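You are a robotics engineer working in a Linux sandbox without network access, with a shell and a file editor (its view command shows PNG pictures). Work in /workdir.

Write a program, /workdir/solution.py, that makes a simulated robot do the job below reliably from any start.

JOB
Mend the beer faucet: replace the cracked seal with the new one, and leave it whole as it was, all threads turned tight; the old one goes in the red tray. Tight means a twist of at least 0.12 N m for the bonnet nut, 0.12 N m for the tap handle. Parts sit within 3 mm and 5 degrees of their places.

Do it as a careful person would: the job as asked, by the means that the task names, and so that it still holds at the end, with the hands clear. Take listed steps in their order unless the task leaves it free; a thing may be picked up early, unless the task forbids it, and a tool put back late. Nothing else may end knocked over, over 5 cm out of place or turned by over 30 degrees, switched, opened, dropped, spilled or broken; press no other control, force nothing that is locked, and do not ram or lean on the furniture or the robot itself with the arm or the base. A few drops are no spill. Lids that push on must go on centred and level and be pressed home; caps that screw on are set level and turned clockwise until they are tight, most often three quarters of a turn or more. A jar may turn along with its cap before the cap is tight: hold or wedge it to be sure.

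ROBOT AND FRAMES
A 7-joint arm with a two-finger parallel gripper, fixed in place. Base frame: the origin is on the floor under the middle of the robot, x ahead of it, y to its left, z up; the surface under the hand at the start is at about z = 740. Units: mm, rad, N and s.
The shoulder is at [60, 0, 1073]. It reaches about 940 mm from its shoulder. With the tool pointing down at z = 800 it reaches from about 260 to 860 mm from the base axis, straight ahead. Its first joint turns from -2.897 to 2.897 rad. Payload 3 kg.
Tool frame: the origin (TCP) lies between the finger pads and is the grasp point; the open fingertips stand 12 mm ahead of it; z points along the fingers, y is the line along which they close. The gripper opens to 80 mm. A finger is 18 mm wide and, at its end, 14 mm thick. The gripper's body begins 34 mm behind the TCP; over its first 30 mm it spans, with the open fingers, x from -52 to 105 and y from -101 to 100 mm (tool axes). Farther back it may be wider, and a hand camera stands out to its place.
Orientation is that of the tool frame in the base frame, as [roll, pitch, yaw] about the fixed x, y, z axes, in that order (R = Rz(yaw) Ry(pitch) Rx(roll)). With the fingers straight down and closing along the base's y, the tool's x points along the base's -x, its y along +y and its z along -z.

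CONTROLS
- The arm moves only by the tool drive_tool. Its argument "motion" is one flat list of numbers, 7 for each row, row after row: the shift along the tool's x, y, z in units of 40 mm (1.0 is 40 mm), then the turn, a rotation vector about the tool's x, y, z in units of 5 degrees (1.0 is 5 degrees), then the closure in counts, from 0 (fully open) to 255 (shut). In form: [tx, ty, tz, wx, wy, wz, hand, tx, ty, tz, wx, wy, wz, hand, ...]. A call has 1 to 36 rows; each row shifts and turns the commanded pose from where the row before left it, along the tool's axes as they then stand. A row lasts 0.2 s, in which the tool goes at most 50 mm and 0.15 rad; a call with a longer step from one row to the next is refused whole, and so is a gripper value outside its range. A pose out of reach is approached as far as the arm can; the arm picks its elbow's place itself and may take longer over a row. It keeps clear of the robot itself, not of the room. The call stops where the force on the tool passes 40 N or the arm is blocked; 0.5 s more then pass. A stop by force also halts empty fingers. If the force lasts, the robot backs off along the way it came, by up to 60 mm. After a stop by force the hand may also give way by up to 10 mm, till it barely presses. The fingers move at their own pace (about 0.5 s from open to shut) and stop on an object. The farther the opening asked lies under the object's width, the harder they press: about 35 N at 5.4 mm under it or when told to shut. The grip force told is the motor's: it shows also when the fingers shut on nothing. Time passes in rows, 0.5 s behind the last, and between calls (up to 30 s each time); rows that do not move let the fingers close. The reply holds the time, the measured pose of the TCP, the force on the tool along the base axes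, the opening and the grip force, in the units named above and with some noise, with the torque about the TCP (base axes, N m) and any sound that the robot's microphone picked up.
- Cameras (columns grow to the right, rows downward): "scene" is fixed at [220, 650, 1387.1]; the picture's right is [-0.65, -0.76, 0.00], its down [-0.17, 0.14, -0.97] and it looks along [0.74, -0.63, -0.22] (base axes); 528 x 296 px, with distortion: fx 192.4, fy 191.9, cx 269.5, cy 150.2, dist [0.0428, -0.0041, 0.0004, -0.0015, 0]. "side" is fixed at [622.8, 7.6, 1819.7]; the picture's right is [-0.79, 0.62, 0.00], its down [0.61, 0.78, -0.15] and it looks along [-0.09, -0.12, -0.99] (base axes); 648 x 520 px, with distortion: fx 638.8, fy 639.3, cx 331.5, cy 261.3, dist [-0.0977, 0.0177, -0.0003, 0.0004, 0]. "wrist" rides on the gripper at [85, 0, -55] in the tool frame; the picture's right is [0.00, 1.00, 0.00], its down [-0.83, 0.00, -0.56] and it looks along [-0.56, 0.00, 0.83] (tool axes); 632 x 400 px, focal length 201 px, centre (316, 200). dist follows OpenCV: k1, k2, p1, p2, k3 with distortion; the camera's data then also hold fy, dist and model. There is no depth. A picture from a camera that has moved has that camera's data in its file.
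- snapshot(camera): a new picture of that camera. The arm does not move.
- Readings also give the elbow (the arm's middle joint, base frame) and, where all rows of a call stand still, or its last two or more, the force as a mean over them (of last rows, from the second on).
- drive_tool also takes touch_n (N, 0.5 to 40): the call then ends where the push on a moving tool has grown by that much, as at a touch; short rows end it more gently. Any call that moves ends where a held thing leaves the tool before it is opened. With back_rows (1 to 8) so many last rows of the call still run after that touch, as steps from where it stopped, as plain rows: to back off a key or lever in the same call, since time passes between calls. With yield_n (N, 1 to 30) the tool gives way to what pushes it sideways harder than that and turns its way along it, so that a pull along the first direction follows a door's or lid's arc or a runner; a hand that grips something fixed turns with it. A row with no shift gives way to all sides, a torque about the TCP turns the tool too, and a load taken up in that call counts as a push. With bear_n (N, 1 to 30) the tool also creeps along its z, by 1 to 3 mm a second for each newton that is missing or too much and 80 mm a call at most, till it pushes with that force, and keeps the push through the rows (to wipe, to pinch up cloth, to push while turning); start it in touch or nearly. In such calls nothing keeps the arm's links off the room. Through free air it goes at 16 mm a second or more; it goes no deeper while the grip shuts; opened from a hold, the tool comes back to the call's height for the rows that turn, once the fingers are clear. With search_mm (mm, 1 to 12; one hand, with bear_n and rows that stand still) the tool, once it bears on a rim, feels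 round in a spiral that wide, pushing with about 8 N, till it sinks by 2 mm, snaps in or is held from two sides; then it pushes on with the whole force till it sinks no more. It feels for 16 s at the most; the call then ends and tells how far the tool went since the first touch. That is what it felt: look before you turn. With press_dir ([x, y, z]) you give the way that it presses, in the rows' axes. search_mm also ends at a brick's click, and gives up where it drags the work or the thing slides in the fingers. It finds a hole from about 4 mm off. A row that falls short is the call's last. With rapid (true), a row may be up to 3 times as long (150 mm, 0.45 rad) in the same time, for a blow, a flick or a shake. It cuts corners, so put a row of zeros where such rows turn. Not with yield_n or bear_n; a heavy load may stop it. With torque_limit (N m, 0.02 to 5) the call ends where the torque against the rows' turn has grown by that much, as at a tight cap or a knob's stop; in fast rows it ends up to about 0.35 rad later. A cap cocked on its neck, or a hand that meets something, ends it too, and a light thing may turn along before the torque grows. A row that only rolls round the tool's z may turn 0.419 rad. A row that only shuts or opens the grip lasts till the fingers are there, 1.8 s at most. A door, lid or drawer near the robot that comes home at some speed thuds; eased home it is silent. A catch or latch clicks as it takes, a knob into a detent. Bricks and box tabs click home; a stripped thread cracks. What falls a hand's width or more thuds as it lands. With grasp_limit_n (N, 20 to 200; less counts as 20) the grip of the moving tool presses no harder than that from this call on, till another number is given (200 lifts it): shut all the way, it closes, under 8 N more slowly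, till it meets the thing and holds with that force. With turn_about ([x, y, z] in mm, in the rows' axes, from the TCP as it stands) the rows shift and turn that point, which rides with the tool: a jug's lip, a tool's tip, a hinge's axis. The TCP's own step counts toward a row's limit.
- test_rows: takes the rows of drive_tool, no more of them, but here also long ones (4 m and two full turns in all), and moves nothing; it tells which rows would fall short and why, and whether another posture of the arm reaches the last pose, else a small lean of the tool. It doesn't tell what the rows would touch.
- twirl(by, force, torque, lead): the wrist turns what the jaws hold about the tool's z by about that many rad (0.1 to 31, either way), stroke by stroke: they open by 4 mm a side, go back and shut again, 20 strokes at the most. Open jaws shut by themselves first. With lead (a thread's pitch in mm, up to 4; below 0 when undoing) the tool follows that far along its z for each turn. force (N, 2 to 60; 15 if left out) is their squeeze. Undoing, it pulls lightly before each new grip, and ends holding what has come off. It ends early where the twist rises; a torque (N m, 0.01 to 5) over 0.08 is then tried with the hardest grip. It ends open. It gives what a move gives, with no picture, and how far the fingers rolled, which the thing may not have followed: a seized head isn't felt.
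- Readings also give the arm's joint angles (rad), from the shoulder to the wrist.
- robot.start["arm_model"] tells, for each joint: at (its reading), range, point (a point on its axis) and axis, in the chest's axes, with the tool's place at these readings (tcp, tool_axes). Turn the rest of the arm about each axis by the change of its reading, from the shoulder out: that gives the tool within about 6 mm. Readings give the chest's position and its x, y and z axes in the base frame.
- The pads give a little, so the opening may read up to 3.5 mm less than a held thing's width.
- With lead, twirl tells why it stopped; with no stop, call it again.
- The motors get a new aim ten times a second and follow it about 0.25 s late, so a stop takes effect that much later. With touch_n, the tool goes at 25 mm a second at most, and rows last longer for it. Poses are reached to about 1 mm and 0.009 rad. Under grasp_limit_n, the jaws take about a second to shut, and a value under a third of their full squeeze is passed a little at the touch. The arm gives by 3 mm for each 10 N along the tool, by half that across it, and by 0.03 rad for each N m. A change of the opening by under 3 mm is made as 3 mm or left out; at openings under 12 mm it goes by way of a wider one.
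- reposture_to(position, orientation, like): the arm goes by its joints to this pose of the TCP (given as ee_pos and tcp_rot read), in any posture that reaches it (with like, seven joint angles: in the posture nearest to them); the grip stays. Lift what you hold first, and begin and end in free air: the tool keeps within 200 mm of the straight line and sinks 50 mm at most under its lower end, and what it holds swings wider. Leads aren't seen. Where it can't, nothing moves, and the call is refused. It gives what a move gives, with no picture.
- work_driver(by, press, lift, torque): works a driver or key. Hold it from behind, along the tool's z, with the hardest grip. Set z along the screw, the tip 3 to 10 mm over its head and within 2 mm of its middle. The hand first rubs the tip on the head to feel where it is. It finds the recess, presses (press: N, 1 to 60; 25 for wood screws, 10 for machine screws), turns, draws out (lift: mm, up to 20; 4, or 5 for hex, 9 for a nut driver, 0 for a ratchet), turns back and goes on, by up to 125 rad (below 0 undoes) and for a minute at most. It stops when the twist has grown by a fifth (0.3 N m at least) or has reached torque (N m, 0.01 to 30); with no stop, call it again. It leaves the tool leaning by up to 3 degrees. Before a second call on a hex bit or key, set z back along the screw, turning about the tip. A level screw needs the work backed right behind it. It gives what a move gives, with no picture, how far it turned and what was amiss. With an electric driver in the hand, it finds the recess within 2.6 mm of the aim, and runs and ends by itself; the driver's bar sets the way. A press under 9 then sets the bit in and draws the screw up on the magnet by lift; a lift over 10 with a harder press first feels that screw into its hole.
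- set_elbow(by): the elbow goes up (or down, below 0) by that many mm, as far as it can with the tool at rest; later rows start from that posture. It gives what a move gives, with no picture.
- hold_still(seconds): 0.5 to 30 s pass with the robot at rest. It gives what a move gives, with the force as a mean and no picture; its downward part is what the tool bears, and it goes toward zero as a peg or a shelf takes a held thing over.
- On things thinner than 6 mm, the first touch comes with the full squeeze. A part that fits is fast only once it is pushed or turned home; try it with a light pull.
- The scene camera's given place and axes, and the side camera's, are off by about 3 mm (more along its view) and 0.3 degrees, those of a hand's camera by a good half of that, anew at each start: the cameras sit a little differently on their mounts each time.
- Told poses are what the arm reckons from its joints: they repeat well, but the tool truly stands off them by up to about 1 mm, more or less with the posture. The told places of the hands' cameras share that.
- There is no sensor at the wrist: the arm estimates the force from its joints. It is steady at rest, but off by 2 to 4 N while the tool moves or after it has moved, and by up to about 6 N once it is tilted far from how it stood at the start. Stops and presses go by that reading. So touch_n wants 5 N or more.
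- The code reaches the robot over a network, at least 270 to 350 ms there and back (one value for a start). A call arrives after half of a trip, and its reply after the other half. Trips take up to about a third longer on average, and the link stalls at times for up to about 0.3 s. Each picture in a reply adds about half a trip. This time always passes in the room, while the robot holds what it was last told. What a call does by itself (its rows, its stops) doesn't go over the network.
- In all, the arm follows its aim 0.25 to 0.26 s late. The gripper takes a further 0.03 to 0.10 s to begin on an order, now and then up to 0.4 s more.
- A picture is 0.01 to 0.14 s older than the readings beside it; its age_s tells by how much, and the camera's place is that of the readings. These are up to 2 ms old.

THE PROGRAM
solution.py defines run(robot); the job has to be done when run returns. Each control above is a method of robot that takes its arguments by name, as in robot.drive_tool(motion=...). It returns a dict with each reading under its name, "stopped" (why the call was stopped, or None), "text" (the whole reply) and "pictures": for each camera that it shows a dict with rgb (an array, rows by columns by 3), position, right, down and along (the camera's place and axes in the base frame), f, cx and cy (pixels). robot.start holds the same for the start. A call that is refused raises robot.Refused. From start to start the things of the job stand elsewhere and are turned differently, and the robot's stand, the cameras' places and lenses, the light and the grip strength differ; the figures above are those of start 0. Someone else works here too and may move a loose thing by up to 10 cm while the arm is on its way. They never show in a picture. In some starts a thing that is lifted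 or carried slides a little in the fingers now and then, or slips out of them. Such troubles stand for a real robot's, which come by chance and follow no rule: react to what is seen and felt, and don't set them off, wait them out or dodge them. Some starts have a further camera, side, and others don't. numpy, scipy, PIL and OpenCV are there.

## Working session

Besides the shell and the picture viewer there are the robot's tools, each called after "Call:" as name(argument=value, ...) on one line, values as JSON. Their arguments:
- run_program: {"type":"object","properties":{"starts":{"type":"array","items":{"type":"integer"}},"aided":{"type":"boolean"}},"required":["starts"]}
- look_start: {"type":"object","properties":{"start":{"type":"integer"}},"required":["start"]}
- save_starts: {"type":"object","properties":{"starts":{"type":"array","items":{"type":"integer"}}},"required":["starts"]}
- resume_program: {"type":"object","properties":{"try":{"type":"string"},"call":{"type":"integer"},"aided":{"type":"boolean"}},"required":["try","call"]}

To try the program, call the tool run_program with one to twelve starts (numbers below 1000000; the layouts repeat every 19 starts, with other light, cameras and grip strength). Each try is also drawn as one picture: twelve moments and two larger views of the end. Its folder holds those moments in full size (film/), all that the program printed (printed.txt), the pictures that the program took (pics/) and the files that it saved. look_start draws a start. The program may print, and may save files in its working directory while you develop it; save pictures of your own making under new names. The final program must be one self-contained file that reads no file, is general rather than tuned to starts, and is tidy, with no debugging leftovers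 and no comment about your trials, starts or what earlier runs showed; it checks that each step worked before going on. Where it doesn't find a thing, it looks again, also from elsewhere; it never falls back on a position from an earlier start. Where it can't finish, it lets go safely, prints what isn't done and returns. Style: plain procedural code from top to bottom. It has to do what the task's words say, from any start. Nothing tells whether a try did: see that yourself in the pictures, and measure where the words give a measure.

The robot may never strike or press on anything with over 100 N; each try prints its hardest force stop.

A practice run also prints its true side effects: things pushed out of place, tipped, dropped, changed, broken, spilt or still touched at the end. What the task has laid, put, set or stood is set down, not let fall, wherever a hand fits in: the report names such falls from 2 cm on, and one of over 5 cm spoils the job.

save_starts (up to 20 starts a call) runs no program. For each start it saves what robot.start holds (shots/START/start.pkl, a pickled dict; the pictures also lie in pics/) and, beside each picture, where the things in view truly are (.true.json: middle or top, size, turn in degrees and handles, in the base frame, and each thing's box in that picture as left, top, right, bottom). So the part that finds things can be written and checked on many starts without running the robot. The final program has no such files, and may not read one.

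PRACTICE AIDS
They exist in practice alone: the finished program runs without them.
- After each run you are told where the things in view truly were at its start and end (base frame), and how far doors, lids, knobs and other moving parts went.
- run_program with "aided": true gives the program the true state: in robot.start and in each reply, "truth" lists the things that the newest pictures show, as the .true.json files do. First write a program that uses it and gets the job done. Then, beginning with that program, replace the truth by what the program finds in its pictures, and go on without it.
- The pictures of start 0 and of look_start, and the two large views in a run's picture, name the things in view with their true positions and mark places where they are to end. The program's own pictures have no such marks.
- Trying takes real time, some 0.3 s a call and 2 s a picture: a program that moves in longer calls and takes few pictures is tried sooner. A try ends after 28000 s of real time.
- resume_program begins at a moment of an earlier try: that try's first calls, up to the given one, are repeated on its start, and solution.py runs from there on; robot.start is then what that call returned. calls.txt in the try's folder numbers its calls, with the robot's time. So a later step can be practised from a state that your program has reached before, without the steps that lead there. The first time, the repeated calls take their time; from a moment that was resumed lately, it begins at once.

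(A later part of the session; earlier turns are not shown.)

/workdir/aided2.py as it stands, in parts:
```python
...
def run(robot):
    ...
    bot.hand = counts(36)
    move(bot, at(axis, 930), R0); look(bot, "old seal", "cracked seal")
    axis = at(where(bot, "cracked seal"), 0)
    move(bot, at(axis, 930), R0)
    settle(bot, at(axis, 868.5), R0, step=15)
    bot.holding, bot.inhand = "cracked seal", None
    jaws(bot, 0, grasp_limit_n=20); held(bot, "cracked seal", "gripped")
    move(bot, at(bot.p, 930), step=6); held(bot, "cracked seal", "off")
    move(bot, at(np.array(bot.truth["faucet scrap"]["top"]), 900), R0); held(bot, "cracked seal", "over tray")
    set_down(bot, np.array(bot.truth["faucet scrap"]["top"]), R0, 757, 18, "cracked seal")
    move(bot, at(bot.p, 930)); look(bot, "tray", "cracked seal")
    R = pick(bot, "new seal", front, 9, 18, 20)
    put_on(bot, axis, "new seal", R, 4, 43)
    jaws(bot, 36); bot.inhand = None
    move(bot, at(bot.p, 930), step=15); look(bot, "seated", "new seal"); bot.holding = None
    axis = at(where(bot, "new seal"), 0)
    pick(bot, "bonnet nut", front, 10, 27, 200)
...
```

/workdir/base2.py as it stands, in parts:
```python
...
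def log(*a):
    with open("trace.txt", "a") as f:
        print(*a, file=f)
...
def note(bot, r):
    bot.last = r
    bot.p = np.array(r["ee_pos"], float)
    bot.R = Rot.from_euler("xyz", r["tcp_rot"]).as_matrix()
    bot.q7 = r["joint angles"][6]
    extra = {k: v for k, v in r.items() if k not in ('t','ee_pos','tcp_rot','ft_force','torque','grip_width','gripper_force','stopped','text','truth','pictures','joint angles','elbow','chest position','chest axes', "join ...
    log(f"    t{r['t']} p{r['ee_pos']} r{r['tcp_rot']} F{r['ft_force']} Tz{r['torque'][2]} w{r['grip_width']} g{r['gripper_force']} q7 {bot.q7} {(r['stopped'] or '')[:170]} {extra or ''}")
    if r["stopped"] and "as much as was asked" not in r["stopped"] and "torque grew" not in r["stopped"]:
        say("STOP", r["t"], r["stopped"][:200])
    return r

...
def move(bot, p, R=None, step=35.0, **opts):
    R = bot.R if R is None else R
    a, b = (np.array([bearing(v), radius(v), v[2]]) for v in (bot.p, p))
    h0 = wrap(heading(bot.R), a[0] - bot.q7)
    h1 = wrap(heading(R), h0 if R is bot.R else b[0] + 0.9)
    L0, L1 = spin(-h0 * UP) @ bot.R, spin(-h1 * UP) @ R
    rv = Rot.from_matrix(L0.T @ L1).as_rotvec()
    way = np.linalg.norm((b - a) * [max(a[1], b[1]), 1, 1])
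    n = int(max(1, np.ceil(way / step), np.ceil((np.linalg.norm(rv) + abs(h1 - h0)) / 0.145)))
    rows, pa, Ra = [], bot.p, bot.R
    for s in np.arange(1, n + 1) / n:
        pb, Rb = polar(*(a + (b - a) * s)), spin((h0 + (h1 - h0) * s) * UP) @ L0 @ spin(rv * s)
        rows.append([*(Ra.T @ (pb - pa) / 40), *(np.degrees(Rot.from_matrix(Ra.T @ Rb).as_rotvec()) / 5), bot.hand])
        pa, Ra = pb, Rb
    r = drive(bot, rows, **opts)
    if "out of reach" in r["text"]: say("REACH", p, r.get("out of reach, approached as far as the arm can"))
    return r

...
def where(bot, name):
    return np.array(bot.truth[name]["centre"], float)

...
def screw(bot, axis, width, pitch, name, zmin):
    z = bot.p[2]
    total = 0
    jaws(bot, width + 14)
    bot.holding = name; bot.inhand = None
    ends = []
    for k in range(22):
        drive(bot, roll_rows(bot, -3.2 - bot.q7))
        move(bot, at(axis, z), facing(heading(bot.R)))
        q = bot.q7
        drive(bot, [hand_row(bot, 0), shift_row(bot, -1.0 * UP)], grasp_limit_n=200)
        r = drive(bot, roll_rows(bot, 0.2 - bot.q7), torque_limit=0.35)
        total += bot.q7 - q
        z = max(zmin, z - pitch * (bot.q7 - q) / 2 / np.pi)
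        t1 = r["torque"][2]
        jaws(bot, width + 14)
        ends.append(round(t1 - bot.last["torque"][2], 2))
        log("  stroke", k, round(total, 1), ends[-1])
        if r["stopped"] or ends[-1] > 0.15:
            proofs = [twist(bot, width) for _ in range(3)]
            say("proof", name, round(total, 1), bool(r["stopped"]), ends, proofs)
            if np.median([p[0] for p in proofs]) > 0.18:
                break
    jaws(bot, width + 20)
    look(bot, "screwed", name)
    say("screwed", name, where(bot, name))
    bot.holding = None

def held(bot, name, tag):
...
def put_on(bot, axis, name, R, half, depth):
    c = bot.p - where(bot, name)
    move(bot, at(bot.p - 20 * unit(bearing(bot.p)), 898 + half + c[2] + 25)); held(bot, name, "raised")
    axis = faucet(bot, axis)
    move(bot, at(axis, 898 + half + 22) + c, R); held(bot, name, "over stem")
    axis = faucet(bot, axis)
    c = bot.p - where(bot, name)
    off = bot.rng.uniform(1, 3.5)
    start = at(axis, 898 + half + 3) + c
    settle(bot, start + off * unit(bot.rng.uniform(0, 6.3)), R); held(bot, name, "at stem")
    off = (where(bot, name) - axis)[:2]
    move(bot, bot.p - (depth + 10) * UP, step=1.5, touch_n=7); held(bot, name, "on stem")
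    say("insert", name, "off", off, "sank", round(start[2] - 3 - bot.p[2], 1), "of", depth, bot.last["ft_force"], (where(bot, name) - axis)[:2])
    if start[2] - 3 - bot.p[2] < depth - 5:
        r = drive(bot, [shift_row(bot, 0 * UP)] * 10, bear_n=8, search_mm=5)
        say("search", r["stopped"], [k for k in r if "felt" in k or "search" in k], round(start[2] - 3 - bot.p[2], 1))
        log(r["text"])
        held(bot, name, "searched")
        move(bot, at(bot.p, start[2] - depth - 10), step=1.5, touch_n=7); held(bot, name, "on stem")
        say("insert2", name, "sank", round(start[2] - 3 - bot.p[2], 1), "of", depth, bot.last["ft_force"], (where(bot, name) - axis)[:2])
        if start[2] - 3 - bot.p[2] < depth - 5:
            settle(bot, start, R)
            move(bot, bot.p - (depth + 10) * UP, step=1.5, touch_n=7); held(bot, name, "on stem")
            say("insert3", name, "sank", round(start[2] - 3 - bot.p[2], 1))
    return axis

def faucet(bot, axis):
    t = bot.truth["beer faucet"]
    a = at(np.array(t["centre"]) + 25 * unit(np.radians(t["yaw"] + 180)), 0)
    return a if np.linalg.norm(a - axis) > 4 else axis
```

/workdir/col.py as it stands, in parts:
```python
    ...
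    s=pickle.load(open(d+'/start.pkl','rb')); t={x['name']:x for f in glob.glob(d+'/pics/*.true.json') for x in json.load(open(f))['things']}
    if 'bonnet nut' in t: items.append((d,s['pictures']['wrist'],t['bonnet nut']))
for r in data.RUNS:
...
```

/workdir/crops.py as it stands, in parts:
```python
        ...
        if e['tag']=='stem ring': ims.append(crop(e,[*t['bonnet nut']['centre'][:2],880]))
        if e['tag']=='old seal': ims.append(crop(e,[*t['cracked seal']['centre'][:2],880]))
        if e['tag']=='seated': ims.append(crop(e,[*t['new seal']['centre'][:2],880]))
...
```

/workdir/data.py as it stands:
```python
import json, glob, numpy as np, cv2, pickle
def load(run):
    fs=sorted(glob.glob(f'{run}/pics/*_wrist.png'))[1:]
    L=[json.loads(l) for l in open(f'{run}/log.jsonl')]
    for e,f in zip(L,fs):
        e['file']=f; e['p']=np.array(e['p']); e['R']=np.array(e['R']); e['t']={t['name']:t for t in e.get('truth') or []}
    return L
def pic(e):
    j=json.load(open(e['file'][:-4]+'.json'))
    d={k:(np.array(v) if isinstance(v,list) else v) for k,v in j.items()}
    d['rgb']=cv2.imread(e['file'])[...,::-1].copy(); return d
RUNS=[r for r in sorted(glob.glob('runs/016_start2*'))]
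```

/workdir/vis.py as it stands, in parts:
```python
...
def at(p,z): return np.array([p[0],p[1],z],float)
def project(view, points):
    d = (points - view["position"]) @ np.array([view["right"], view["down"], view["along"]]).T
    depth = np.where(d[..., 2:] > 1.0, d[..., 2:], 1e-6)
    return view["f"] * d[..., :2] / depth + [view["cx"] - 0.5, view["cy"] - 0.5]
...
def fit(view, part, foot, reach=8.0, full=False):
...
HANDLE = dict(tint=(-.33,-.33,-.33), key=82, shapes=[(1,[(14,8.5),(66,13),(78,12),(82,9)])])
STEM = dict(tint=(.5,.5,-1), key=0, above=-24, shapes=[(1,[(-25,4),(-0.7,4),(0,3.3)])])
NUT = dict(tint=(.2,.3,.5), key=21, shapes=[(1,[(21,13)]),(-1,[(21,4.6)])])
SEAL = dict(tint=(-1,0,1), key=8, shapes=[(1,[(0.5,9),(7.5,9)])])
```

```bash
cd /workdir; cat > tune.py <<'E'
import data, numpy as np, pickle
from vis import *
np.set_printoptions(precision=2,suppress=True,linewidth=200)
D=[]
for r in data.RUNS:
    L=data.load(r); d={}
    d['ring']=[(data.pic(e),e['R'],at(e['t']['tap handle']['centre'],882)) for e in L if e['tag']=='ring']
    d['stem']=[(data.pic(e),e['R'],at(e['t']['bonnet nut']['centre'],898)) for e in L if e['tag']=='stem ring'][1:]
    for n in ('new seal','bonnet nut'):
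        e=[e for e in L if e['tag']=='hover' and e['names']==[n]][-1]; t=e['t'][n]
        d[n]=(data.pic(e),e['R'],at(t['centre'],t['foot_top_z'][0]))
    D.append(d)
def ring(vs,part):
    A=[];b=[];q=[];dz=[]
    for p,R,c in vs:
        f,s,fr=fit(p,part,c); q.append(fr); dz.append(s); A.append(np.hstack([np.eye(2),R[:2,:2]])); b.append(f[:2])
    A=np.vstack(A);b=np.hstack(b); x=np.linalg.lstsq(A,b,rcond=None)[0]
    return np.array([*x[2:],np.abs(A@x-b).max(),np.mean(q),np.mean(dz),*(x[:2]-c[:2])])
for tint in ((.5,.5,-1),(.4,.4,-1),(.3,.3,-1)):
  for r in (4,3.8):
    S=np.array([ring(d['stem'],dict(STEM,tint=tint,shapes=[(1,[(-25,r),(-0.7,r),(0,r-.7)])])) for d in D]); print(tint,r,S.mean(0),S[:,3].min(),S[:,5:].std(0))
S=np.array([ring(d['stem'],dict(STEM,tint=(.4,.4,-1))) for d in D])
for prof in ([(14,8.5),(66,13),(78,12),(82,9)],[(14,8.5),(66,13),(79,12),(82,10)],[(14,8.7),(66,13.2),(80,12),(82,10)],[(14,8.7),(68,13.2),(80,12),(82,10.5)],[(14,9),(68,13.2),(80,12),(83,9.5)],[(13.5,8.7),(67,13.2),(79,12),(83,9.5)]):
    H=np.array([ring(d['ring'],dict(HANDLE,shapes=[(1,prof)])) for d in D]); print(prof,H.mean(0),(H-S)[:,:2].mean(0),(H-S)[:,:2].std(0))
for n,parts in (('new seal',[SEAL,dict(SEAL,shapes=[(1,[(0,9),(8,9)])]),dict(SEAL,shapes=[(1,[(0.5,9.1),(7.5,9.1)]),(-1,[(8,4.8)])])]),('bonnet nut',[NUT,dict(NUT,shapes=[(1,[(21,13.5)]),(-1,[(21,4.8)])]),dict(NUT,shapes=[(1,[(20.5,13.5)]),(-1,[(21,4.6)])])])):
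    for part in parts:
        o=[]
        for d,s in zip(D,S):
            p,R,c=d[n]; f,dz,q=fit(p,part,c); o.append([*((R.T@(f-c))[:2]-s[:2]),dz,q])
        print(n,part['shapes'],np.mean(o,0),np.std(o,0),np.min(o,0)[3])
s=pickle.load(open('shots/0/start.pkl','rb')); print([j['range'] for j in s['arm_model']['joints']] if 'joints' in s['arm_model'] else s['arm_model'])
E
python3 tune.py
```

```text
(0.5, 0.5, -1) 4 [-0.48 -0.28  0.    0.82 -0.96  0.36  0.03] 0.6363636363636364 [0.7 0.5]
(0.5, 0.5, -1) 3.8 [-0.11  0.23  0.    0.83 -0.19  1.1  -0.22] 0.7121212121212122 [1.89 0.88]
(0.4, 0.4, -1) 4 [0.38 0.38 0.   0.89 1.07 1.34 0.09] 0.8070409982174689 [2.21 1.66]
(0.4, 0.4, -1) 3.8 [ 1.66  0.47  0.    0.83  1.76  1.21 -0.54] 0.7179144385026739 [2.25 1.09]
(0.3, 0.3, -1) 4 [ 3.78  1.1   0.    0.84  0.9   1.87 -0.78] 0.7878787878787878 [3.45 1.29]
(0.3, 0.3, -1) 3.8 [ 4.11  1.44  0.    0.76  1.63  2.22 -1.17] 0.6733511586452763 [3.83 1.13]
[(14, 8.5), (66, 13), (78, 12), (82, 9)] [-1.47 -0.2   0.24  0.94  1.92  0.18  0.06] [-1.85 -0.58] [1.53 1.82]
[(14, 8.5), (66, 13), (79, 12), (82, 10)] [-0.52 -0.2   0.24  0.93  0.57  0.18  0.07] [-0.9  -0.58] [1.54 1.82]
[(14, 8.7), (66, 13.2), (80, 12), (82, 10)] [-0.41 -0.2   0.23  0.94 -0.59  0.17  0.07] [-0.8  -0.58] [1.55 1.82]
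[(14, 8.7), (68, 13.2), (80, 12), (82, 10.5)] [-0.07 -0.21  0.23  0.94 -0.81  0.17  0.06] [-0.45 -0.58] [1.55 1.82]
[(14, 9), (68, 13.2), (80, 12), (83, 9.5)] [-0.17 -0.21  0.22  0.95 -1.25  0.17  0.06] [-0.55 -0.58] [1.54 1.82]
[(13.5, 8.7), (67, 13.2), (79, 12), (83, 9.5)] [-0.3  -0.21  0.23  0.92 -0.57  0.17  0.06] [-0.68 -0.58] [1.53 1.82]
new seal [(1, [(0.5, 9), (7.5, 9)])] [-1.01 -0.74  2.11  0.9 ] [1.84 1.98 1.51 0.04] 0.8409090909090909
new seal [(1, [(0, 9), (8, 9)])] [-0.84 -0.76  0.2   0.9 ] [1.85 1.99 1.59 0.05] 0.8
new seal [(1, [(0.5, 9.1), (7.5, 9.1)]), (-1, [(8, 4.8)])] [-0.78 -0.76  1.28  0.83] [1.85 1.98 1.52 0.08] 0.6666666666666666
bonnet nut [(1, [(21, 13)]), (-1, [(21, 4.6)])] [-0.74 -0.46  6.39  0.93] [1.75 1.89 1.61 0.04] 0.8571428571428571
bonnet nut [(1, [(21, 13.5)]), (-1, [(21, 4.8)])] [-0.73 -0.46  3.08  0.93] [1.75 1.89 1.65 0.05] 0.8452380952380952
bonnet nut [(1, [(20.5, 13.5)]), (-1, [(21, 4.6)])] [-1.03 -0.5   3.71  0.94] [1.76 1.89 1.62 0.06] 0.7951807228915663
{'at': [0.04887, -0.39444, 0.0555, 2.03052, 0.02112, 1.505, 0.09879], 'range': [[-2.86234, 2.86234], [-1.72788, 1.72788], [-2.86234, 2.86234], [0.10472, 3.03687], [-2.86234, 2.86234], [-0.57596, 3.12414], [-3.64774, 2.07694]], 'point': [[60.0, 0.0, 0.0], [60.0, 0.0, 0.0], [-61.3, -5.9, 291.7], [14.4, 2.4, 323.4], [400.9, 42.4, 380.4], [400.9, 42.4, 380.4], [488.5, 51.1, 273.5]], 'axis': [[0.0, 0.0, 1.0], [-0.0489, 0.9988, 0.0], [-0.3839, -0.0188, 0.9232], [-0.1, 0.9948, -0.0213], [0.993, 0.0984, -0.0657], [-0.0987, 0.9951, -0.0003], [0.0, -0.0003, -1.0]], 'slides': [False, False, False, False, False, False, False], 'tcp': [488.5, 51.0, 173.5], 'tool_axes': [[-1.0, 0.0, 0.0], [0.0, 1.0, -0.0003], [0.0, -0.0003, -1.0]]}
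```

```bash
cd /workdir; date; cat > dev.py <<'E'
"""Replaces the cracked seal of a beer faucet, guided by the wrist camera and by touch.

Lengths are in mm, angles in rad, places in the robot's base frame. A part's "foot" is the
middle of its underside. A "heading" is the compass direction in which the wrist camera looks.
"""
import json  #DEV
from types import SimpleNamespace as Record

import cv2
import numpy as np
from scipy import ndimage
from scipy.spatial.transform import Rotation

UP = np.array([0.0, 0.0, 1.0])
SHOULDER = np.array([60.0, 0.0, 0.0])
BENCH = 740.0                   # height of the bench top
MAT = 6.0                       # thickness of the mat on it
STEM_TOP = BENCH + 158
HIGH = BENCH + 250              # at this height the hand clears everything on the bench
TIP = 12.0                      # the fingertips stand this far ahead of the TCP
HOVER = 32.0                    # things are measured with their top this far under the TCP
ROLL_LEFT, ROLL_RIGHT = -3.2, 0.3       # the last joint's stroke when screwing

# The ground map: a label for each cell of a grid on the bench's plane.
OTHER, BARE, MATTED, TRAY = range(4)
CELL = 4.0
CELLS = np.stack(np.meshgrid(np.arange(-700, 1100, CELL), np.arange(-1000, 1000, CELL), [BENCH],
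                             indexing="ij"), -1)[:, :, 0]

# seat: height of the foot on the faucet; grip: height of the TCP over the foot when held;
# area: range of its size in a picture (mm^2); tint: colour weights that make it stand out;
# shapes: its outlines as (height, radius) profiles, with sign -1 for a hole.
HANDLE = Record(name="tap handle", width=26, height=82, seat=BENCH + 142, grip=66, force=200,
                pitch=1.6, colour="black", area=(250, 2600), tint=(-0.33, -0.33, -0.33),
                shapes=[(1, [(14, 8.5), (66, 13), (79, 12), (82, 10)])])
NUT = Record(name="bonnet nut", width=27, height=21, seat=BENCH + 107, grip=20, force=200,
             pitch=1.5, colour="chrome", area=(150, 1200), tint=(0.2, 0.3, 0.5),
             shapes=[(1, [(21, 13.5)]), (-1, [(21, 4.8)])])
OLD_SEAL = Record(name="cracked seal", width=18, height=8, seat=BENCH + 115, grip=13.5, force=20,
                  pitch=0, colour="brown", area=(40, 500), tint=(1, -1, 0),
                  shapes=[(1, [(0, 9), (8, 9)])])
NEW_SEAL = Record(name="new seal", width=18, height=8, seat=BENCH + 115, grip=13.5, force=20,
                  pitch=0, colour="blue", area=(60, 600), tint=(-1, 0, 1),
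                  shapes=[(1, [(0, 9), (8, 9)])])
STEM = Record(name="stem", height=0, tint=(0.5, 0.5, -1), shapes=[(1, [(-25, 4), (-0.7, 4), (0, 3.3)])])

# Ways over the mast on the robot's stand, as (bearing, radius, height, heading, lean).
OVER_MAST = [
    [(2.4, 540, 1250, 2.0, 0), (3.0, 560, 1700, 3.0, 1.57), (3.0, 300, 1750, 3.0, 1.57), (1.0, 300, 1750, 1.0, 1.57)],
    [(2.4, 600, 1250, 2.0, 0), (2.8, 480, 1700, 2.8, 1.0), (2.8, 300, 1750, 2.8, 1.57), (1.0, 300, 1750, 1.0, 1.57)],
    [(2.4, 540, 1250, 2.0, 0), (3.0, 560, 1550, 3.0, 1.0), (3.0, 250, 1850, 3.0, 2.2), (1.0, 250, 1850, 1.0, 2.2)],
]


class Trouble(Exception):
    """A step did not work out."""


def log(*a):  #DEV
    with open("trace.txt", "a") as f:  #DEV
        print(*[np.round(x, 2) if isinstance(x, (float, np.ndarray)) else x for x in a], file=f)  #DEV
def say(*a):  #DEV
    log("##", *a)  #DEV
    print(*[np.round(x, 1) if isinstance(x, (float, np.ndarray)) else x for x in a])  #DEV
# ---------------------------------------------------------------- geometry

def wrap(angle, middle=0.0):
    return (angle - middle + np.pi) % (2 * np.pi) - np.pi + middle


def unit(angle):
    return np.stack([np.cos(angle), np.sin(angle), 0.0 * angle], -1)


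def at(p, z):
    return np.array([p[0], p[1], z], float)


def apart(p, q):
    return np.linalg.norm((p - q)[..., :2], axis=-1)


def bearing(p):
    return np.arctan2(p[..., 1] - SHOULDER[1], p[..., 0] - SHOULDER[0])


def radius(p):
    return apart(p, SHOULDER)


def polar(angle, r, z):
    return at(SHOULDER + r * unit(angle), z)


def spin(vector):
    return Rotation.from_rotvec(vector).as_matrix()


def heading(R):
    return np.arctan2(-R[0, 1], R[1, 1])


def facing(head, lean=0.0):
    """The tool's orientation with the fingers down, leaning toward the heading."""
    return spin(head * UP) @ spin([0.0, -lean, 0.0]) @ np.diag([-1.0, 1.0, -1.0])


# ---------------------------------------------------------------- motion

def note(bot, reply):
    bot.p = np.array(reply["ee_pos"], float)
    bot.R = Rotation.from_euler("xyz", reply["tcp_rot"]).as_matrix()
    bot.roll = reply["joint angles"][6]
    bot.width = reply["grip_width"]
    log(f"    t{reply['t']} p{reply['ee_pos']} r{reply['tcp_rot']} F{reply['ft_force']} Tz{reply['torque'][2]} w{bot.width} q7 {bot.roll} {(reply['stopped'] or '')[:170]}", *[f"{k}={v}" for k, v in reply.items() if "sound" in k or "heard" in k])  #DEV
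    if reply["stopped"] and "as much as was asked" not in reply["stopped"] and "torque grew" not in reply["stopped"]: say("STOP", reply["t"], reply["stopped"][:160])  #DEV


def row(bot, shift=(0, 0, 0), turn=(0, 0, 0)):
    """One row of drive_tool; shift and turn are in the tool's axes."""
    return [*(np.asarray(shift) / 40), *(np.degrees(turn) / 5), 255 * (1 - bot.opening / 80)]


def drive(bot, rows, **options):
    """Runs the rows and tells whether they were stopped by a touch or a torque asked for."""
    for first in range(0, len(rows), 36):
        motion = [float(x) for one in rows[first:first + 36] for x in one]
        reply = bot.robot.drive_tool(motion=motion, **options)
        note(bot, reply)
        if bot.held and bot.width < bot.held.width - 6:
            name, bot.held = bot.held.name, None
            raise Trouble(f"the {name} slipped out of the fingers")
        if "out of reach" in reply["text"]:
            raise Trouble("a pose was out of reach")
        if reply["stopped"]:
            if not options.keys() & {"touch_n", "torque_limit", "search_mm"}:
                raise Trouble(f"the arm was stopped: {reply['stopped']}")
            return True
    return False


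def path(bot, p0, R0, head0, p1, R1, head1, step):
    """Rows that swing round the shoulder from one pose to another, by unwrapped headings."""
    a, b = (np.array([bearing(p), radius(p), p[2]]) for p in (p0, p1))
    lean0, lean1 = spin(-head0 * UP) @ R0, spin(-head1 * UP) @ R1
    tilt = Rotation.from_matrix(lean0.T @ lean1).as_rotvec()
    length = np.linalg.norm((b - a) * [max(a[1], b[1]), 1, 1])
    count = int(max(1, np.ceil(length / step), np.ceil((np.linalg.norm(tilt) + abs(head1 - head0)) / 0.145)))
    rows = []
    for s in np.arange(1, count + 1) / count:
        p, R = polar(*(a + (b - a) * s)), spin((head0 + (head1 - head0) * s) * UP) @ lean0 @ spin(tilt * s)
        rows.append(row(bot, R0.T @ (p - p0), Rotation.from_matrix(R0.T @ R).as_rotvec()))
        p0, R0 = p, R
    return rows


def move(bot, p, R=None, step=35.0, **options):
    head0 = wrap(heading(bot.R), bearing(bot.p) - bot.roll)
    R, head1 = (bot.R, head0) if R is None else (R, wrap(heading(R), bearing(p) + 0.9))
    return drive(bot, path(bot, bot.p, bot.R, head0, p, R, head1, step), **options)


def settle(bot, p, R=None, step=15.0):
    """Moves, then takes out what the arm has left of the way."""
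    move(bot, p, R, step)
    for _ in range(4):
        if apart(p, bot.p) < 0.4 and abs(p[2] - bot.p[2]) < 0.8:
            break
        drive(bot, [row(bot, 0.7 * bot.R.T @ (p - bot.p))])


def rise(bot, z, step=20.0):
    if bot.p[2] < z - 1:
        move(bot, at(bot.p, z), step=step)


def lower(bot, z, force=6, step=1.5):
    """Goes straight down to z at most, and tells whether something was touched on the way."""
    return move(bot, at(bot.p, z), step=step, touch_n=force)


def jaws(bot, opening):
    bot.held, bot.opening = None, opening
    drive(bot, [row(bot)])


def grasp(bot, part):
    bot.opening = 0
    drive(bot, [row(bot)], grasp_limit_n=part.force)
    if abs(bot.width - part.width + 0.5) > 2.5:
        raise Trouble(f"the fingers missed the {part.name}")
    bot.held = part


def roll_rows(bot, goal):
    count = int(np.ceil(abs(goal - bot.roll) / 0.41 + 1e-6))
    return [row(bot, turn=(0, 0, (goal - bot.roll) / count))] * count


# ---------------------------------------------------------------- vision

def look(bot, tag=""):
    """A wrist picture with the camera's place corrected, and masks of the colours in it."""
    reply = bot.robot.snapshot(camera="wrist")  #DEV
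    bot.n += 1  #DEV
    with open("log.jsonl", "a") as f:  #DEV
        f.write(json.dumps(dict(n=bot.n, tag=tag, p=bot.p.tolist(), R=bot.R.tolist(), w=bot.width, lens=bot.lens.tolist(), held=bot.held and bot.held.name, truth=reply.get("truth"))) + "\n")  #DEV
    log("  LOOK", bot.n, tag, *[f"{t['name']} {t['centre']} {t['tilt']};" for t in reply.get("truth") or [] if t["name"] in ("new seal", "cracked seal", "bonnet nut", "tap handle")])  #DEV
    return describe(bot, reply["pictures"]["wrist"])  #DEV
    return describe(bot, bot.robot.snapshot(camera="wrist")["pictures"]["wrist"])


def describe(bot, picture):
    view = Record(rgb=picture["rgb"].astype(np.float32), f=picture["f"],
                  position=np.array(picture["position"]) - bot.R @ bot.lens,
                  axes=np.array([picture["right"], picture["down"], picture["along"]]),
                  centre=np.array([picture["cx"], picture["cy"]]) - 0.5)
    v, u = np.indices(view.rgb.shape[:2])
    side = np.abs(u - view.centre[0])
    hand = (v > 365) | (v > 248) & (side < 128 + 0.9 * (v - 248)) & (side > (66 if bot.width > 75 else -1))
    view.clear = ~(hand | (v > 180) & (side < 45) & (bot.held is not None))

    smooth = cv2.GaussianBlur(view.rgb, (0, 0), 0.7) / 255
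    hue, sat, val = cv2.split(cv2.cvtColor(smooth, cv2.COLOR_RGB2HSV))
    lit = val > 0.12
    view.olive = lit & (hue > 30) & (hue < 78) & (sat > 0.25) & (sat < 0.75)
    if bot.bench_colour is not None:
        view.olive &= (np.abs(hue - bot.bench_colour[0]) < 14) & (sat > bot.bench_colour[1] - 0.13)
    view.green = lit & (hue > 95) & (hue < 185) & (sat > 0.25)
    view.blue = lit & (hue > 195) & (hue < 240) & (sat > 0.42)
    view.red = lit & ((hue < 14) | (hue > 345)) & (sat > 0.42)
    view.brown = lit & (hue >= 14) & (hue < 34) & (sat > 0.58)
    view.black = (val < 0.2) & (sat * val < 0.06)
    view.chrome = (val > 0.25) & (sat < 0.22)
    view.ground = BARE * view.olive + MATTED * view.green + TRAY * view.red
    view.hue, view.sat = hue, sat
    return view


def project(view, points):
    d = (points - view.position) @ view.axes.T
    return view.centre + view.f * d[..., :2] / np.maximum(d[..., 2:], 1e-3)


def onto_plane(view, pixels, z):
    rays = np.concatenate([(pixels - view.centre) / view.f, np.ones_like(pixels[..., :1])], -1) @ view.axes
    return view.position + rays * (z - view.position[2]) / np.minimum(rays[..., 2:], -1e-3)


def read(layer, pixels, order=1):
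    """Values of a picture layer at the pixels; zero outside the picture."""
    return ndimage.map_coordinates(layer, [pixels[..., 1], pixels[..., 0]], order=order, output=float)


def outline(view, part, foot):
    """Points on the upright part's silhouette, from its foot, and their normals in the picture."""
    circle = unit(np.linspace(0, 2 * np.pi, 60, endpoint=False))
    points, normals = [], []
    for sign, profile in part.shapes:
        cloud = np.vstack([height * UP + r * circle for height, r in profile])
        pixels = project(view, foot + cloud)
        hull = cv2.convexHull(pixels.astype(np.float32), returnPoints=False).ravel()
        hull = np.append(hull, hull[0])
        edges = np.diff(pixels[hull], axis=0)
        lengths = np.linalg.norm(edges, axis=1)
        way = np.append(0, np.cumsum(lengths))
        marks = np.linspace(0.01, way[-1], int(np.clip(way[-1] / 2, 24, 150)), endpoint=False)
        k = np.searchsorted(way, marks) - 1
        points.append(np.stack([np.interp(marks, way, c) for c in cloud[hull].T], 1))
        normals.append(sign * edges[k, ::-1] * [1, -1] / lengths[k, None])
    points, normals = np.vstack(points), np.vstack(normals)
    real = points[:, 2] > -24       # the stem's lower end is no edge
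    return points[real], normals[real]


def fit(view, part, guess, reach=8.0):
    """Lays the part's outline on the picture's edges: its foot, and the share of it that matches."""
    layer = view.rgb @ np.array(part.tint, np.float32)

    def contrast(pixels, gap):
        return read(layer, pixels - gap * normals) - read(layer, pixels + gap * normals)

    points, normals = outline(view, part, guess)
    offsets = np.arange(-reach, reach + 0.1, max(0.8, reach / 50))
    feet = guess + np.stack(np.meshgrid(offsets, offsets, [0.0]), -1).reshape(-1, 3)
    steps = contrast(project(view, feet[:, None] + points), 2.0)
    foot = feet[(steps / np.sqrt(np.abs(steps) + 4)).mean(1).argmax()]

    for span in (3.0, 2.5, 2.0, 2.0):
        points, normals = outline(view, part, foot)
        pixels = project(view, foot + points)
        across = np.arange(-span, span + 0.01, 0.1)
        steps = contrast(pixels + across[:, None, None] * normals, 0.8)
        peak = steps.max(0)
        crest = np.maximum(steps - 0.6 * peak, 0) + 1e-9
        miss = across @ crest / crest.sum(0)
        sharp = (peak > 5) & (np.abs(across[steps.argmax(0)]) < span - 0.15)
        J = np.stack([((project(view, foot + points + e) - pixels) * normals).sum(1) for e in np.eye(3)], 1)
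        shift = np.zeros(3)
        for _ in range(8):
            weighted = J.T * sharp * np.minimum(peak / 25, 1) / (1 + 4 * (miss - J @ shift) ** 2)
            shift = np.linalg.solve(weighted @ J + np.diag([0.01, 0.01, 0.1]),
                                    weighted @ miss + 0.1 * (guess[2] - foot[2]) * UP)
        foot = foot + shift
    top = onto_plane(view, project(view, foot + part.height * UP), guess[2] + part.height)
    match = np.mean(sharp & (np.abs(miss - J @ shift) < 0.8))
    log("  fit", part.name, at(top, guess[2]), "off", (top - guess)[:2], "dz", foot[2] - guess[2], "match", match)  #DEV
    return at(top, guess[2]), match


def cell_of(points):
    index = np.round((points - CELLS[0, 0])[..., :2] / CELL).astype(int)
    return tuple(np.moveaxis(np.clip(index, 0, np.array(CELLS.shape[:2]) - 1), -1, 0))


def ground_in(view):
    """The ground map as this view shows it, and which of its cells the view shows."""
    pixels = project(view, CELLS)
    seen = read(view.clear, pixels, 0) > 0
    return read(view.ground, pixels, 0).astype(int) * seen, seen


def update_ground(bot, view):
    ground, seen = ground_in(view)
    fresh = seen & (apart(CELLS, view.position) < 260)
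    bot.ground[fresh] = ground[fresh]


def largest(mask):
    labels, _ = ndimage.label(mask)
    return (labels == np.bincount(labels.ravel(), mask.ravel()).argmax()) & mask


def convex(mask):
    filled = np.zeros(mask.shape, np.uint8)
    if mask.any():
        cv2.fillConvexPoly(filled, cv2.convexHull(cv2.findNonZero(mask.astype(np.uint8))), 1)
    return filled > 0


def blobs(bot, view, part):
    """Places on the bench where a patch of the part's colour and size lies."""
    mask = getattr(view, part.colour) & view.clear
    labels, _ = ndimage.label(ndimage.binary_closing(mask))
    places = []
    for label, box in enumerate(ndimage.find_objects(labels), 1):
        box = tuple(slice(max(s.start - 6, 0), s.stop + 6) for s in box)
        patch = ndimage.binary_fill_holes(labels[box] == label)
        pixel = np.argwhere(patch).mean(0)[::-1] + [box[1].start, box[0].start]
        p = onto_plane(view, pixel, BENCH + 0.6 * part.height)
        ray = p - view.position
        area = patch.sum() * (ray @ view.axes[2]) ** 3 / np.linalg.norm(ray) / view.f ** 2
        if part.area[0] < area < part.area[1] and bot.bench[cell_of(p)]:
            around = ndimage.binary_dilation(patch, iterations=5) & ~ndimage.binary_dilation(patch, iterations=2)
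            if np.mean(view.ground[box][around] != OTHER) > 0.55:
                places.append(at(p, BENCH))
                log("  blob", part.name, p, area, np.mean(view.ground[box][around] != OTHER))  #DEV
    return places


# ---------------------------------------------------------------- finding the work

def leave_start(bot):
    """Brings the hand to a first vantage point, over the stand's mast if that is in the way."""
    bot.opening = 80
    side = float(np.clip(bearing(bot.p), -1.2, 1.2))
    for detour in [[]] + OVER_MAST:
        p, R, head = bot.p, bot.R, wrap(heading(bot.R), bearing(bot.p) - bot.roll)
        legs = []
        for angle, r, z, goal, lean in detour + [(side, 500, 1190, side, -0.2)]:
            legs.append((p, R, head, polar(angle, r, z), facing(goal, lean), goal))
            p, R, head = legs[-1][3:]
        rows = [one for leg in legs for one in merge(path(bot, *leg, 35.0), 7 if detour else 36)]
        if "would fall short" not in bot.robot.test_rows(motion=[float(x) for one in rows for x in one]):
            log("route", len(detour) and OVER_MAST.index(detour) + 1)  #DEV
            for leg in legs:
                drive(bot, path(bot, bot.p, bot.R, wrap(heading(bot.R), leg[2]), *leg[3:], 35.0))
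            return
    raise Trouble("there is no way from the start to the bench")


def survey(bot, middle):
    """Three views from high over the bench."""
    bot.opening = 80
    rise(bot, HIGH)
    views = []
    for angle in np.minimum(middle + np.array([0.33, 0, -0.33]), 1.7):
        move(bot, polar(angle, 590, 1130), facing(angle, -0.3))
        views.append(look(bot, "survey"))
    return views


def map_bench(bot, views):
    votes = np.array([ground_in(view)[0] for view in views])
    bot.ground = np.array([(votes == label).sum(0) * (label != OTHER) for label in range(4)]).argmax(0)
    agreed = (votes != OTHER).sum(0) >= 2
    bot.bench = convex(largest(ndimage.binary_opening(ndimage.binary_closing(agreed), iterations=4)))


def spot_handle(bot, views):
    """Where a black upright of the handle's size stands at the faucet's height, or None."""
    feet = CELLS[bot.bench] + (HANDLE.seat - BENCH) * UP
    core = feet[:, None] + np.arange(24, 72, 6)[:, None] * UP
    scores = []
    for view in views:
        toward = feet - view.position
        aside = 21 * unit(np.arctan2(toward[:, 1], toward[:, 0]) + np.pi / 2)[:, None]
        black = (view.black & view.clear).astype(float)
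        inner, left, right = (read(black, project(view, core + d)).mean(1) for d in (0, aside, -aside))
        scores.append(inner - (left + right) / 2)
    score = np.sum(scores, 0)
    log("  handle score", score.max() if len(score) else None)  #DEV
    return feet[score.argmax()] if len(feet) and score.max() > 1.2 else None


def centre_on_handle(bot, foot):
    """Views the handle from three sides, which gives both its axis and the camera's offset."""
    move(bot, at(foot, HIGH + 40), facing(bearing(foot)))
    foot, match = fit(look(bot, "above"), HANDLE, foot, 16)
    if match < 0.6:
        return False
    equations, readings = [], []
    for turn in (2.9, 1.35, -0.2):
        move(bot, foot + (HANDLE.height + HOVER) * UP, facing(bearing(foot) + turn))
        found, match = fit(look(bot, "ring"), HANDLE, foot)
        if match < 0.6:
            return False
        equations.append(np.hstack([np.eye(2), bot.R[:2, :2]]))
        readings.append(found[:2])
    equations, readings = np.vstack(equations), np.hstack(readings)
    solution = np.linalg.lstsq(equations, readings, rcond=None)[0]
    say("ring", solution, np.abs(equations @ solution - readings).max())  #DEV
    if np.abs(equations @ solution - readings).max() > 1.0:
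        return False
    bot.axis, bot.lens = at(solution, 0), bot.lens + at(solution[2:], 0)
    return True


def find_faucet(bot):
    leave_start(bot)
    first = bearing(bot.p)
    for angle in np.clip(first + np.array([0, -0.8, 0.5, -1.6, 0]), -2.0, 1.7):
        move(bot, polar(angle, 500, 1190), facing(angle, -0.2))
        bot.bench_colour = None
        view = look(bot, "first")
        bare = (ground_in(view)[0] == BARE) & (radius(CELLS) > 250) & (radius(CELLS) < 1000)
        bare = largest(ndimage.binary_opening(ndimage.binary_closing(bare), iterations=6))
        if bare.sum() * CELL ** 2 < 200 ** 2:
            continue
        pixels = project(view, CELLS[bare])
        bot.bench_colour = np.median(read(view.hue, pixels, 0)), np.median(read(view.sat, pixels, 0))
        views = survey(bot, bearing(CELLS[convex(bare)].mean(0)))
        map_bench(bot, views)
        foot = spot_handle(bot, views)
        if foot is not None and centre_on_handle(bot, foot):
            # The brass stem shows best from the side where least of the bare bench lies behind it.
            heads = bearing(bot.axis) + np.linspace(-0.7, 3.1, 39)
            behind = unit(heads[:, None] + np.linspace(-0.8, 0.8, 17))[:, :, None] * np.arange(120, 200, 10)[:, None]
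            bot.front = heads[(bot.ground[cell_of(bot.axis + behind)] == BARE).mean((1, 2)).argmin()]
            log("front", bot.front - bearing(bot.axis))  #DEV
            return
        rise(bot, 1130)
    raise Trouble("the faucet was not found")


def sight_stem(bot):
    """Measures the bare stem's place anew, since the faucet stands loose and shifts a little."""
    bot.opening = 80
    for turn in (0, 0.4, -0.3, 1.6, 0, 0.4):
        rise(bot, STEM_TOP + HOVER)
        move(bot, at(bot.axis, STEM_TOP + HOVER), facing(bot.front + turn))
        found, match = fit(look(bot, "stem"), STEM, at(bot.axis, STEM_TOP), 5)
        if match > 0.55:
            near, bot.axis = apart(found, bot.axis) < 3, at(found, 0)
            if near:
                return
        elif turn > 1:
            move(bot, at(bot.axis, HIGH), facing(bot.front))
            bot.axis = at(fit(look(bot, "stem wide"), STEM, at(bot.axis, STEM_TOP), 110)[0], 0)
    raise Trouble("the faucet's stem was not found")


# ---------------------------------------------------------------- room on the bench

def room(mask):
    """For each cell of the ground map, the distance to the nearest cell of the mask."""
    return ndimage.distance_transform_edt(~mask) * CELL


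def obstacles(bot):
    inner = ndimage.binary_erosion(bot.bench, iterations=4)
    return ndimage.binary_opening((bot.ground == OTHER) & inner)


def parking_scores(bot, part):
    """High where the part would stand on bare bench, with room for the hand, near the faucet."""
    usable = (room((bot.ground != BARE) | ~bot.bench) > 36) & (np.abs(radius(CELLS) - 540) < 200) & (bearing(CELLS) < 1.6)
    free = np.minimum(room(obstacles(bot)), room((bot.ground == TRAY) & bot.bench) + 40)
    for place in bot.places.values():
        free = np.minimum(free, apart(CELLS, place) - 20)
    score = np.minimum(free, 125 if part is HANDLE else 110) - 0.05 * apart(CELLS, bot.axis)
    return np.where(usable, score, -np.inf)


def clear_heading(bot, foot, part):
    """The heading at which the gripper keeps farthest from what stands round the part."""
    near = obstacles(bot) & (apart(CELLS, foot) > 22 + 0.45 * part.height) & (apart(CELLS, foot) < 200)
    offsets = np.vstack([CELLS[near] - foot, [300, 300, 0]])
    under = ground_under(bot, foot)
    best = []
    for head in bearing(foot) + np.linspace(-0.7, 3.1, 39):
        x, y, _ = (offsets @ facing(head)).T
        gap = np.maximum(np.abs(x - 26.5) - 78.5, np.abs(y) - 101).min()
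        pads = np.array([(x, y, 0) for x in (-9, 0, 9) for y in (-34, -22, 22, 34)]) @ facing(head).T
        level = np.isin(bot.ground[cell_of(foot + pads)], (BARE, under)).mean() if part is not HANDLE else 1
        best.append((min(gap, 25) + 60 * level - 2 * abs(head - bearing(foot)), head, gap, level))
    log("  heading", np.array(max(best)))  #DEV
    return max(best)[1]


def ground_under(bot, foot):
    labels = bot.ground[cell_of(foot + 17 * unit(np.linspace(0, 2 * np.pi, 24)))]
    return 1 + np.bincount(labels, minlength=4)[1:].argmax()


# ---------------------------------------------------------------- loose parts

def look_down_on(bot, place, tag=""):
    rise(bot, HIGH - 45)
    move(bot, polar(bearing(place), np.clip(radius(place), 360, 750), HIGH), facing(bearing(place)))
    view = look(bot, tag)
    update_ground(bot, view)
    return view


def seek(bot, part):
    """Finds a loose part: from over its last place, else from all round the bench."""
    bot.opening = 80
    last = bot.places.get(part.name, bot.axis - 120 * unit(bot.front))
    around = [bot.axis + 170 * unit(bot.front + turn) for turn in (np.pi, 2.0, -2.0)]
    for place in [last] + around + [bot.axis + 300 * unit(bot.front + turn) for turn in (1.9, -1.9)]:
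        for _ in range(3):
            found = [p for p in blobs(bot, look_down_on(bot, place, "high"), part)
                     if all(apart(p, other) > 15 for other in bot.false_leads)]
            if not found:
                break
            nearest = min(found, key=lambda p: apart(p, last))
            if apart(nearest, place) < 40:
                bot.places[part.name] = nearest
                return nearest
            place = nearest
    raise Trouble(f"the {part.name} was not found")


def pick(bot, part):
    """Takes a part that stands upright on the bench."""
    foot = seek(bot, part)
    foot[2] += {BARE: 0, MATTED: MAT, TRAY: 4}[ground_under(bot, foot)]
    lean = float(np.clip((radius(foot) - 760) / 200, 0, 0.35))
    R = facing(bearing(foot) if lean else clear_heading(bot, foot, part), lean)
    bot.opening = part.width + 22
    move(bot, at(foot - 200 * lean * unit(bearing(foot)), HIGH - 45), R)
    for _ in range(3):
        move(bot, foot + part.height * UP - HOVER * R[:, 2], R)
        found, match = fit(look(bot, "hover"), part, foot, 12)
        moved, foot = apart(found, foot), found
        if match < 0.65:
            raise Trouble(f"the {part.name} does not stand where it was seen")
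        if moved < 4:
            break
    goal = foot + part.height / 2 * UP - (part.grip - part.height / 2) * R[:, 2]
    if part.pitch:
        settle(bot, goal + (part.height - part.grip + TIP + 3) * UP, R)
        if lower(bot, goal[2], 10, 4):
            raise Trouble(f"the fingers met something at the {part.name}")
    else:
        settle(bot, goal + 12 * UP, R)
        lower(bot, goal[2] - 5, 6, 1)
        log("  touch", bot.p - goal)  #DEV
        if bot.p[2] > goal[2] + 3:
            raise Trouble(f"the fingers met something at the {part.name}")
        goal[2] = bot.p[2] + 1.5
    settle(bot, goal, R)
    grasp(bot, part)
    bot.in_hand, bot.lean = bot.R.T @ (foot - bot.p) * [1, 0, 1], lean
    look(bot, "gripped")  #DEV
    move(bot, bot.p + 25 * UP - 40 * lean * unit(bearing(foot)), step=10)


def set_down(bot, foot, R):
    """Lowers the held part until it stands at the foot given, and lets go of it there."""
    part = bot.held
    goal = foot - R @ bot.in_hand
    move(bot, at(goal, bot.p[2]), R)
    move(bot, goal + 18 * UP, R)
    touched = lower(bot, goal[2] - 6)
    log("  set", part.name, bot.p - goal, touched)  #DEV
    if not touched or bot.p[2] > goal[2] + 14:
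        raise Trouble(f"the {part.name} found no footing")
    jaws(bot, part.width + 20)
    bot.places[part.name] = foot
    rise(bot, foot[2] + part.height + HOVER, 15)
    look(bot, "set")  #DEV


def park(bot):
    """Stands the held part on a free stretch of the bench."""
    part = bot.held
    bot.places.pop(part.name, None)
    scores = parking_scores(bot, part)
    for _ in range(3):
        best = np.unravel_index(scores.argmax(), scores.shape)
        look_down_on(bot, CELLS[best], "spot")
        scores = parking_scores(bot, part)
        if scores[best] > scores.max() - 25:
            log("  spot", CELLS[best], scores[best])  #DEV
            return set_down(bot, CELLS[best], facing(clear_heading(bot, CELLS[best], part), bot.lean))
    raise Trouble(f"there is no room for the {part.name}")


def tray_middle(bot):
    """The middle of the red tray's floor as the ground map has it, or None."""
    tray = convex(largest(ndimage.binary_closing((bot.ground == TRAY) & bot.bench)))
    return at(CELLS[tray].mean(0), BENCH + 4) if 75 ** 2 < tray.sum() * CELL ** 2 < 150 ** 2 else None


def find_tray(bot):
    middle = tray_middle(bot)
    for turn in (np.pi, -2.0, 2.0, np.pi, -1.6, 1.6):
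        place = bot.axis + 220 * unit(bot.front + turn) if middle is None else middle
        view = look_down_on(bot, place, "tray")
        middle = tray_middle(bot)
        if middle is not None and apart(middle, place) < 25:
            red = convex(largest(view.red & view.clear & (read(bot.bench, np.stack(cell_of(onto_plane(view, np.indices(view.red.shape)[::-1].transpose(1, 2, 0).astype(float), BENCH))[::-1], -1), 0) > 0)))
            rim = onto_plane(view, np.argwhere(red)[:, ::-1].astype(float), BENCH + 22)
            return at(cv2.minAreaRect(rim[:, :2].astype(np.float32))[0], BENCH + 4), view
    raise Trouble("the red tray was not found")


# ---------------------------------------------------------------- work on the faucet

def feel_top(bot, part):
    """The height at which the fingertips meet the part's top on the faucet; None if it is absent."""
    top = part.seat + part.height + TIP
    bot.opening = 13
    settle(bot, at(bot.axis, max(top + 12, STEM_TOP + TIP + 4)), facing(bot.front))
    if not lower(bot, top + 4, 8, 3):
        if not lower(bot, top - 3.5, 6, 0.8):
            return None
    height = bot.p[2] - TIP
    move(bot, at(bot.axis, bot.p[2] + 6))
    say("top", part.name, height - part.seat - part.height)  #DEV
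    return height


def unscrew(bot, part):
    """Turns the part left, stroke by stroke, until it follows a lift. Gives the angle turned."""
    turned = 0.0
    for _ in range(18):
        z = part.seat + part.grip + part.pitch * turned / (2 * np.pi)
        jaws(bot, part.width + 16)
        drive(bot, roll_rows(bot, ROLL_RIGHT))
        settle(bot, at(bot.axis, z), facing(heading(bot.R)))
        grasp(bot, part)
        turned += bot.roll
        drive(bot, roll_rows(bot, ROLL_LEFT))
        turned -= bot.roll
        before = bot.p[2]
        drive(bot, [row(bot, (0, 0, -2))] * 2)
        log("  stroke", turned, "rise", bot.p[2] - before)  #DEV
        if bot.p[2] - before > 2.0:
            return turned
        drive(bot, [row(bot, (0, 0, 4))])
    raise Trouble(f"the {part.name} does not come off")


def screw(bot, part):
    """Turns the part right, stroke by stroke, until the torque stops two strokes in a row."""
    thread = bot.threads[part.name]
    turned, stopped_before = 0.0, False
    while turned < thread + 20:
        z = part.seat + part.grip + part.pitch * max(thread - turned, 0) / (2 * np.pi)
        jaws(bot, part.width + 14)
        drive(bot, roll_rows(bot, ROLL_LEFT))
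        move(bot, at(bot.axis, z), facing(heading(bot.R)))
        grasp(bot, part)
        drive(bot, [row(bot, (0, 0, 1))])
        start = bot.roll
        stopped = drive(bot, roll_rows(bot, ROLL_RIGHT), torque_limit=0.3 if turned < thread + 2 else 0.22)
        turned += max(bot.roll - start, 0.3)
        log("  stroke", turned, stopped)  #DEV
        if stopped and stopped_before and bot.roll - start < 0.8:
            say("tight", part.name, turned, thread)  #DEV
            return
        stopped_before = stopped
    raise Trouble(f"the {part.name} does not turn tight")


def take_off(bot, part):
    """Takes the part off the faucet; tells whether it was there to take."""
    if part is not HANDLE:
        sight_stem(bot)
    else:
        rise(bot, HIGH)
    top = feel_top(bot, part)
    if top is None:
        return False
    bot.tops.setdefault(part.seat, top)
    if part.pitch:
        turned = unscrew(bot, part)
        bot.threads.setdefault(part.name, turned)
    else:
        jaws(bot, part.width + 18)
        settle(bot, at(bot.axis, part.seat + part.grip), facing(bot.front))
        grasp(bot, part)
    bot.in_hand, bot.lean = part.grip * UP, 0.0
    rise(bot, STEM_TOP + part.grip + 24, 7)
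    return True


def slide_on(bot, part):
    """Lowers the held part over the stem as far as it goes without turning."""
    R = facing(bot.front if not bot.lean else bearing(bot.axis), bot.lean)
    over = at(bot.axis, STEM_TOP) - R @ bot.in_hand
    home = over[2] - STEM_TOP + part.seat + part.pitch * bot.threads.get(part.name, 0) / (2 * np.pi)
    move(bot, at(bot.p - 80 * bot.lean * unit(bearing(bot.p)), over[2] + 26))
    move(bot, over + 26 * UP, R)
    look(bot, "over stem")  #DEV
    for _ in range(2):
        settle(bot, over + 9 * UP, R)
        for searches in range(3):
            touched = lower(bot, home - 6, 7)
            say("slide", part.name, bot.p[2] - home, touched)  #DEV
            if touched and bot.p[2] < home + 5:
                return
            if not touched or searches == 2:
                break
            drive(bot, [row(bot)] * 10, bear_n=8, search_mm=5)
        rise(bot, over[2] + 9, 7)
    raise Trouble(f"the {part.name} does not go onto the stem")


def put_on(bot, part):
    sight_stem(bot)
    pick(bot, part)
    slide_on(bot, part)
    bot.places.pop(part.name, None)
    if part.pitch:
        screw(bot, part)
    jaws(bot, part.width + 18)
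    rise(bot, max(part.seat + part.height, STEM_TOP) + HOVER, 15)
    if part is not HANDLE:
        sight_stem(bot)
    top = feel_top(bot, part)
    if top is None or abs(top - bot.tops[part.seat]) > 1.5:
        raise Trouble(f"the {part.name} does not sit at its height")


def run(robot):
    bot = Record(robot=robot, opening=80, held=None, lens=np.zeros(3), bench_colour=None,
                 places={}, tops={}, threads={}, false_leads=[])
    bot.n = 0  #DEV
    note(bot, robot.start)
    try:
        find_faucet(bot)
        for part in (HANDLE, NUT):
            if take_off(bot, part):
                park(bot)
        take_off(bot, OLD_SEAL)
        middle, _ = find_tray(bot)
        set_down(bot, middle, facing(clear_heading(bot, middle, OLD_SEAL)))
        for part in (NEW_SEAL, NUT, HANDLE):
            put_on(bot, part)
        rise(bot, HIGH + 60)
        look(bot, "done")  #DEV
        print("Done: the faucet has its new seal.")
    except Trouble as trouble:
        print("Not done:", trouble)
        rise(bot, HIGH)
        look(bot, "failed")  #DEV
E
python3 - <<'E'
import re
s=open('/workdir/dev.py').read()
s=s.replace('''def path(bot, p0, R0, head0, p1, R1, head1, step):''','''def path(bot, p0, R0, head0, p1, R1, head1, step, most=999):''')
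s=s.replace('''    count = int(max(1, np.ceil(length / step), np.ceil((np.linalg.norm(tilt) + abs(head1 - head0)) / 0.145)))''','''    count = int(np.clip(np.ceil(max(length / step, (np.linalg.norm(tilt) + abs(head1 - head0)) / 0.145)), 1, most))''')
s=s.replace('''merge(path(bot, *leg, 35.0), 7 if detour else 36)''','''path(bot, *leg, 35.0, 36 // len(legs))''')
open('/workdir/dev.py','w').write(s)
E
cat > ev2.py <<'E'
import data, numpy as np, cv2, time
import dev
from dev import *
dev.log=lambda *a:None
np.set_printoptions(precision=1,suppress=True,linewidth=200)
ims=[]
for r in data.RUNS:
    L=data.load(r); t0=time.time()
    bot=Record(opening=80, held=None, lens=np.zeros(3), bench_colour=None, places={}, false_leads=[])
    def V(e):
        bot.R=e['R']; bot.p=e['p']; bot.width=e['w']; return describe(bot,data.pic(e))
    view=V(L[0]); T=L[2]['t']|L[3]['t']|L[1]['t']
    bare = (ground_in(view)[0] == BARE) & (radius(CELLS) > 250) & (radius(CELLS) < 1000)
    bare = largest(ndimage.binary_opening(ndimage.binary_closing(bare), iterations=6))
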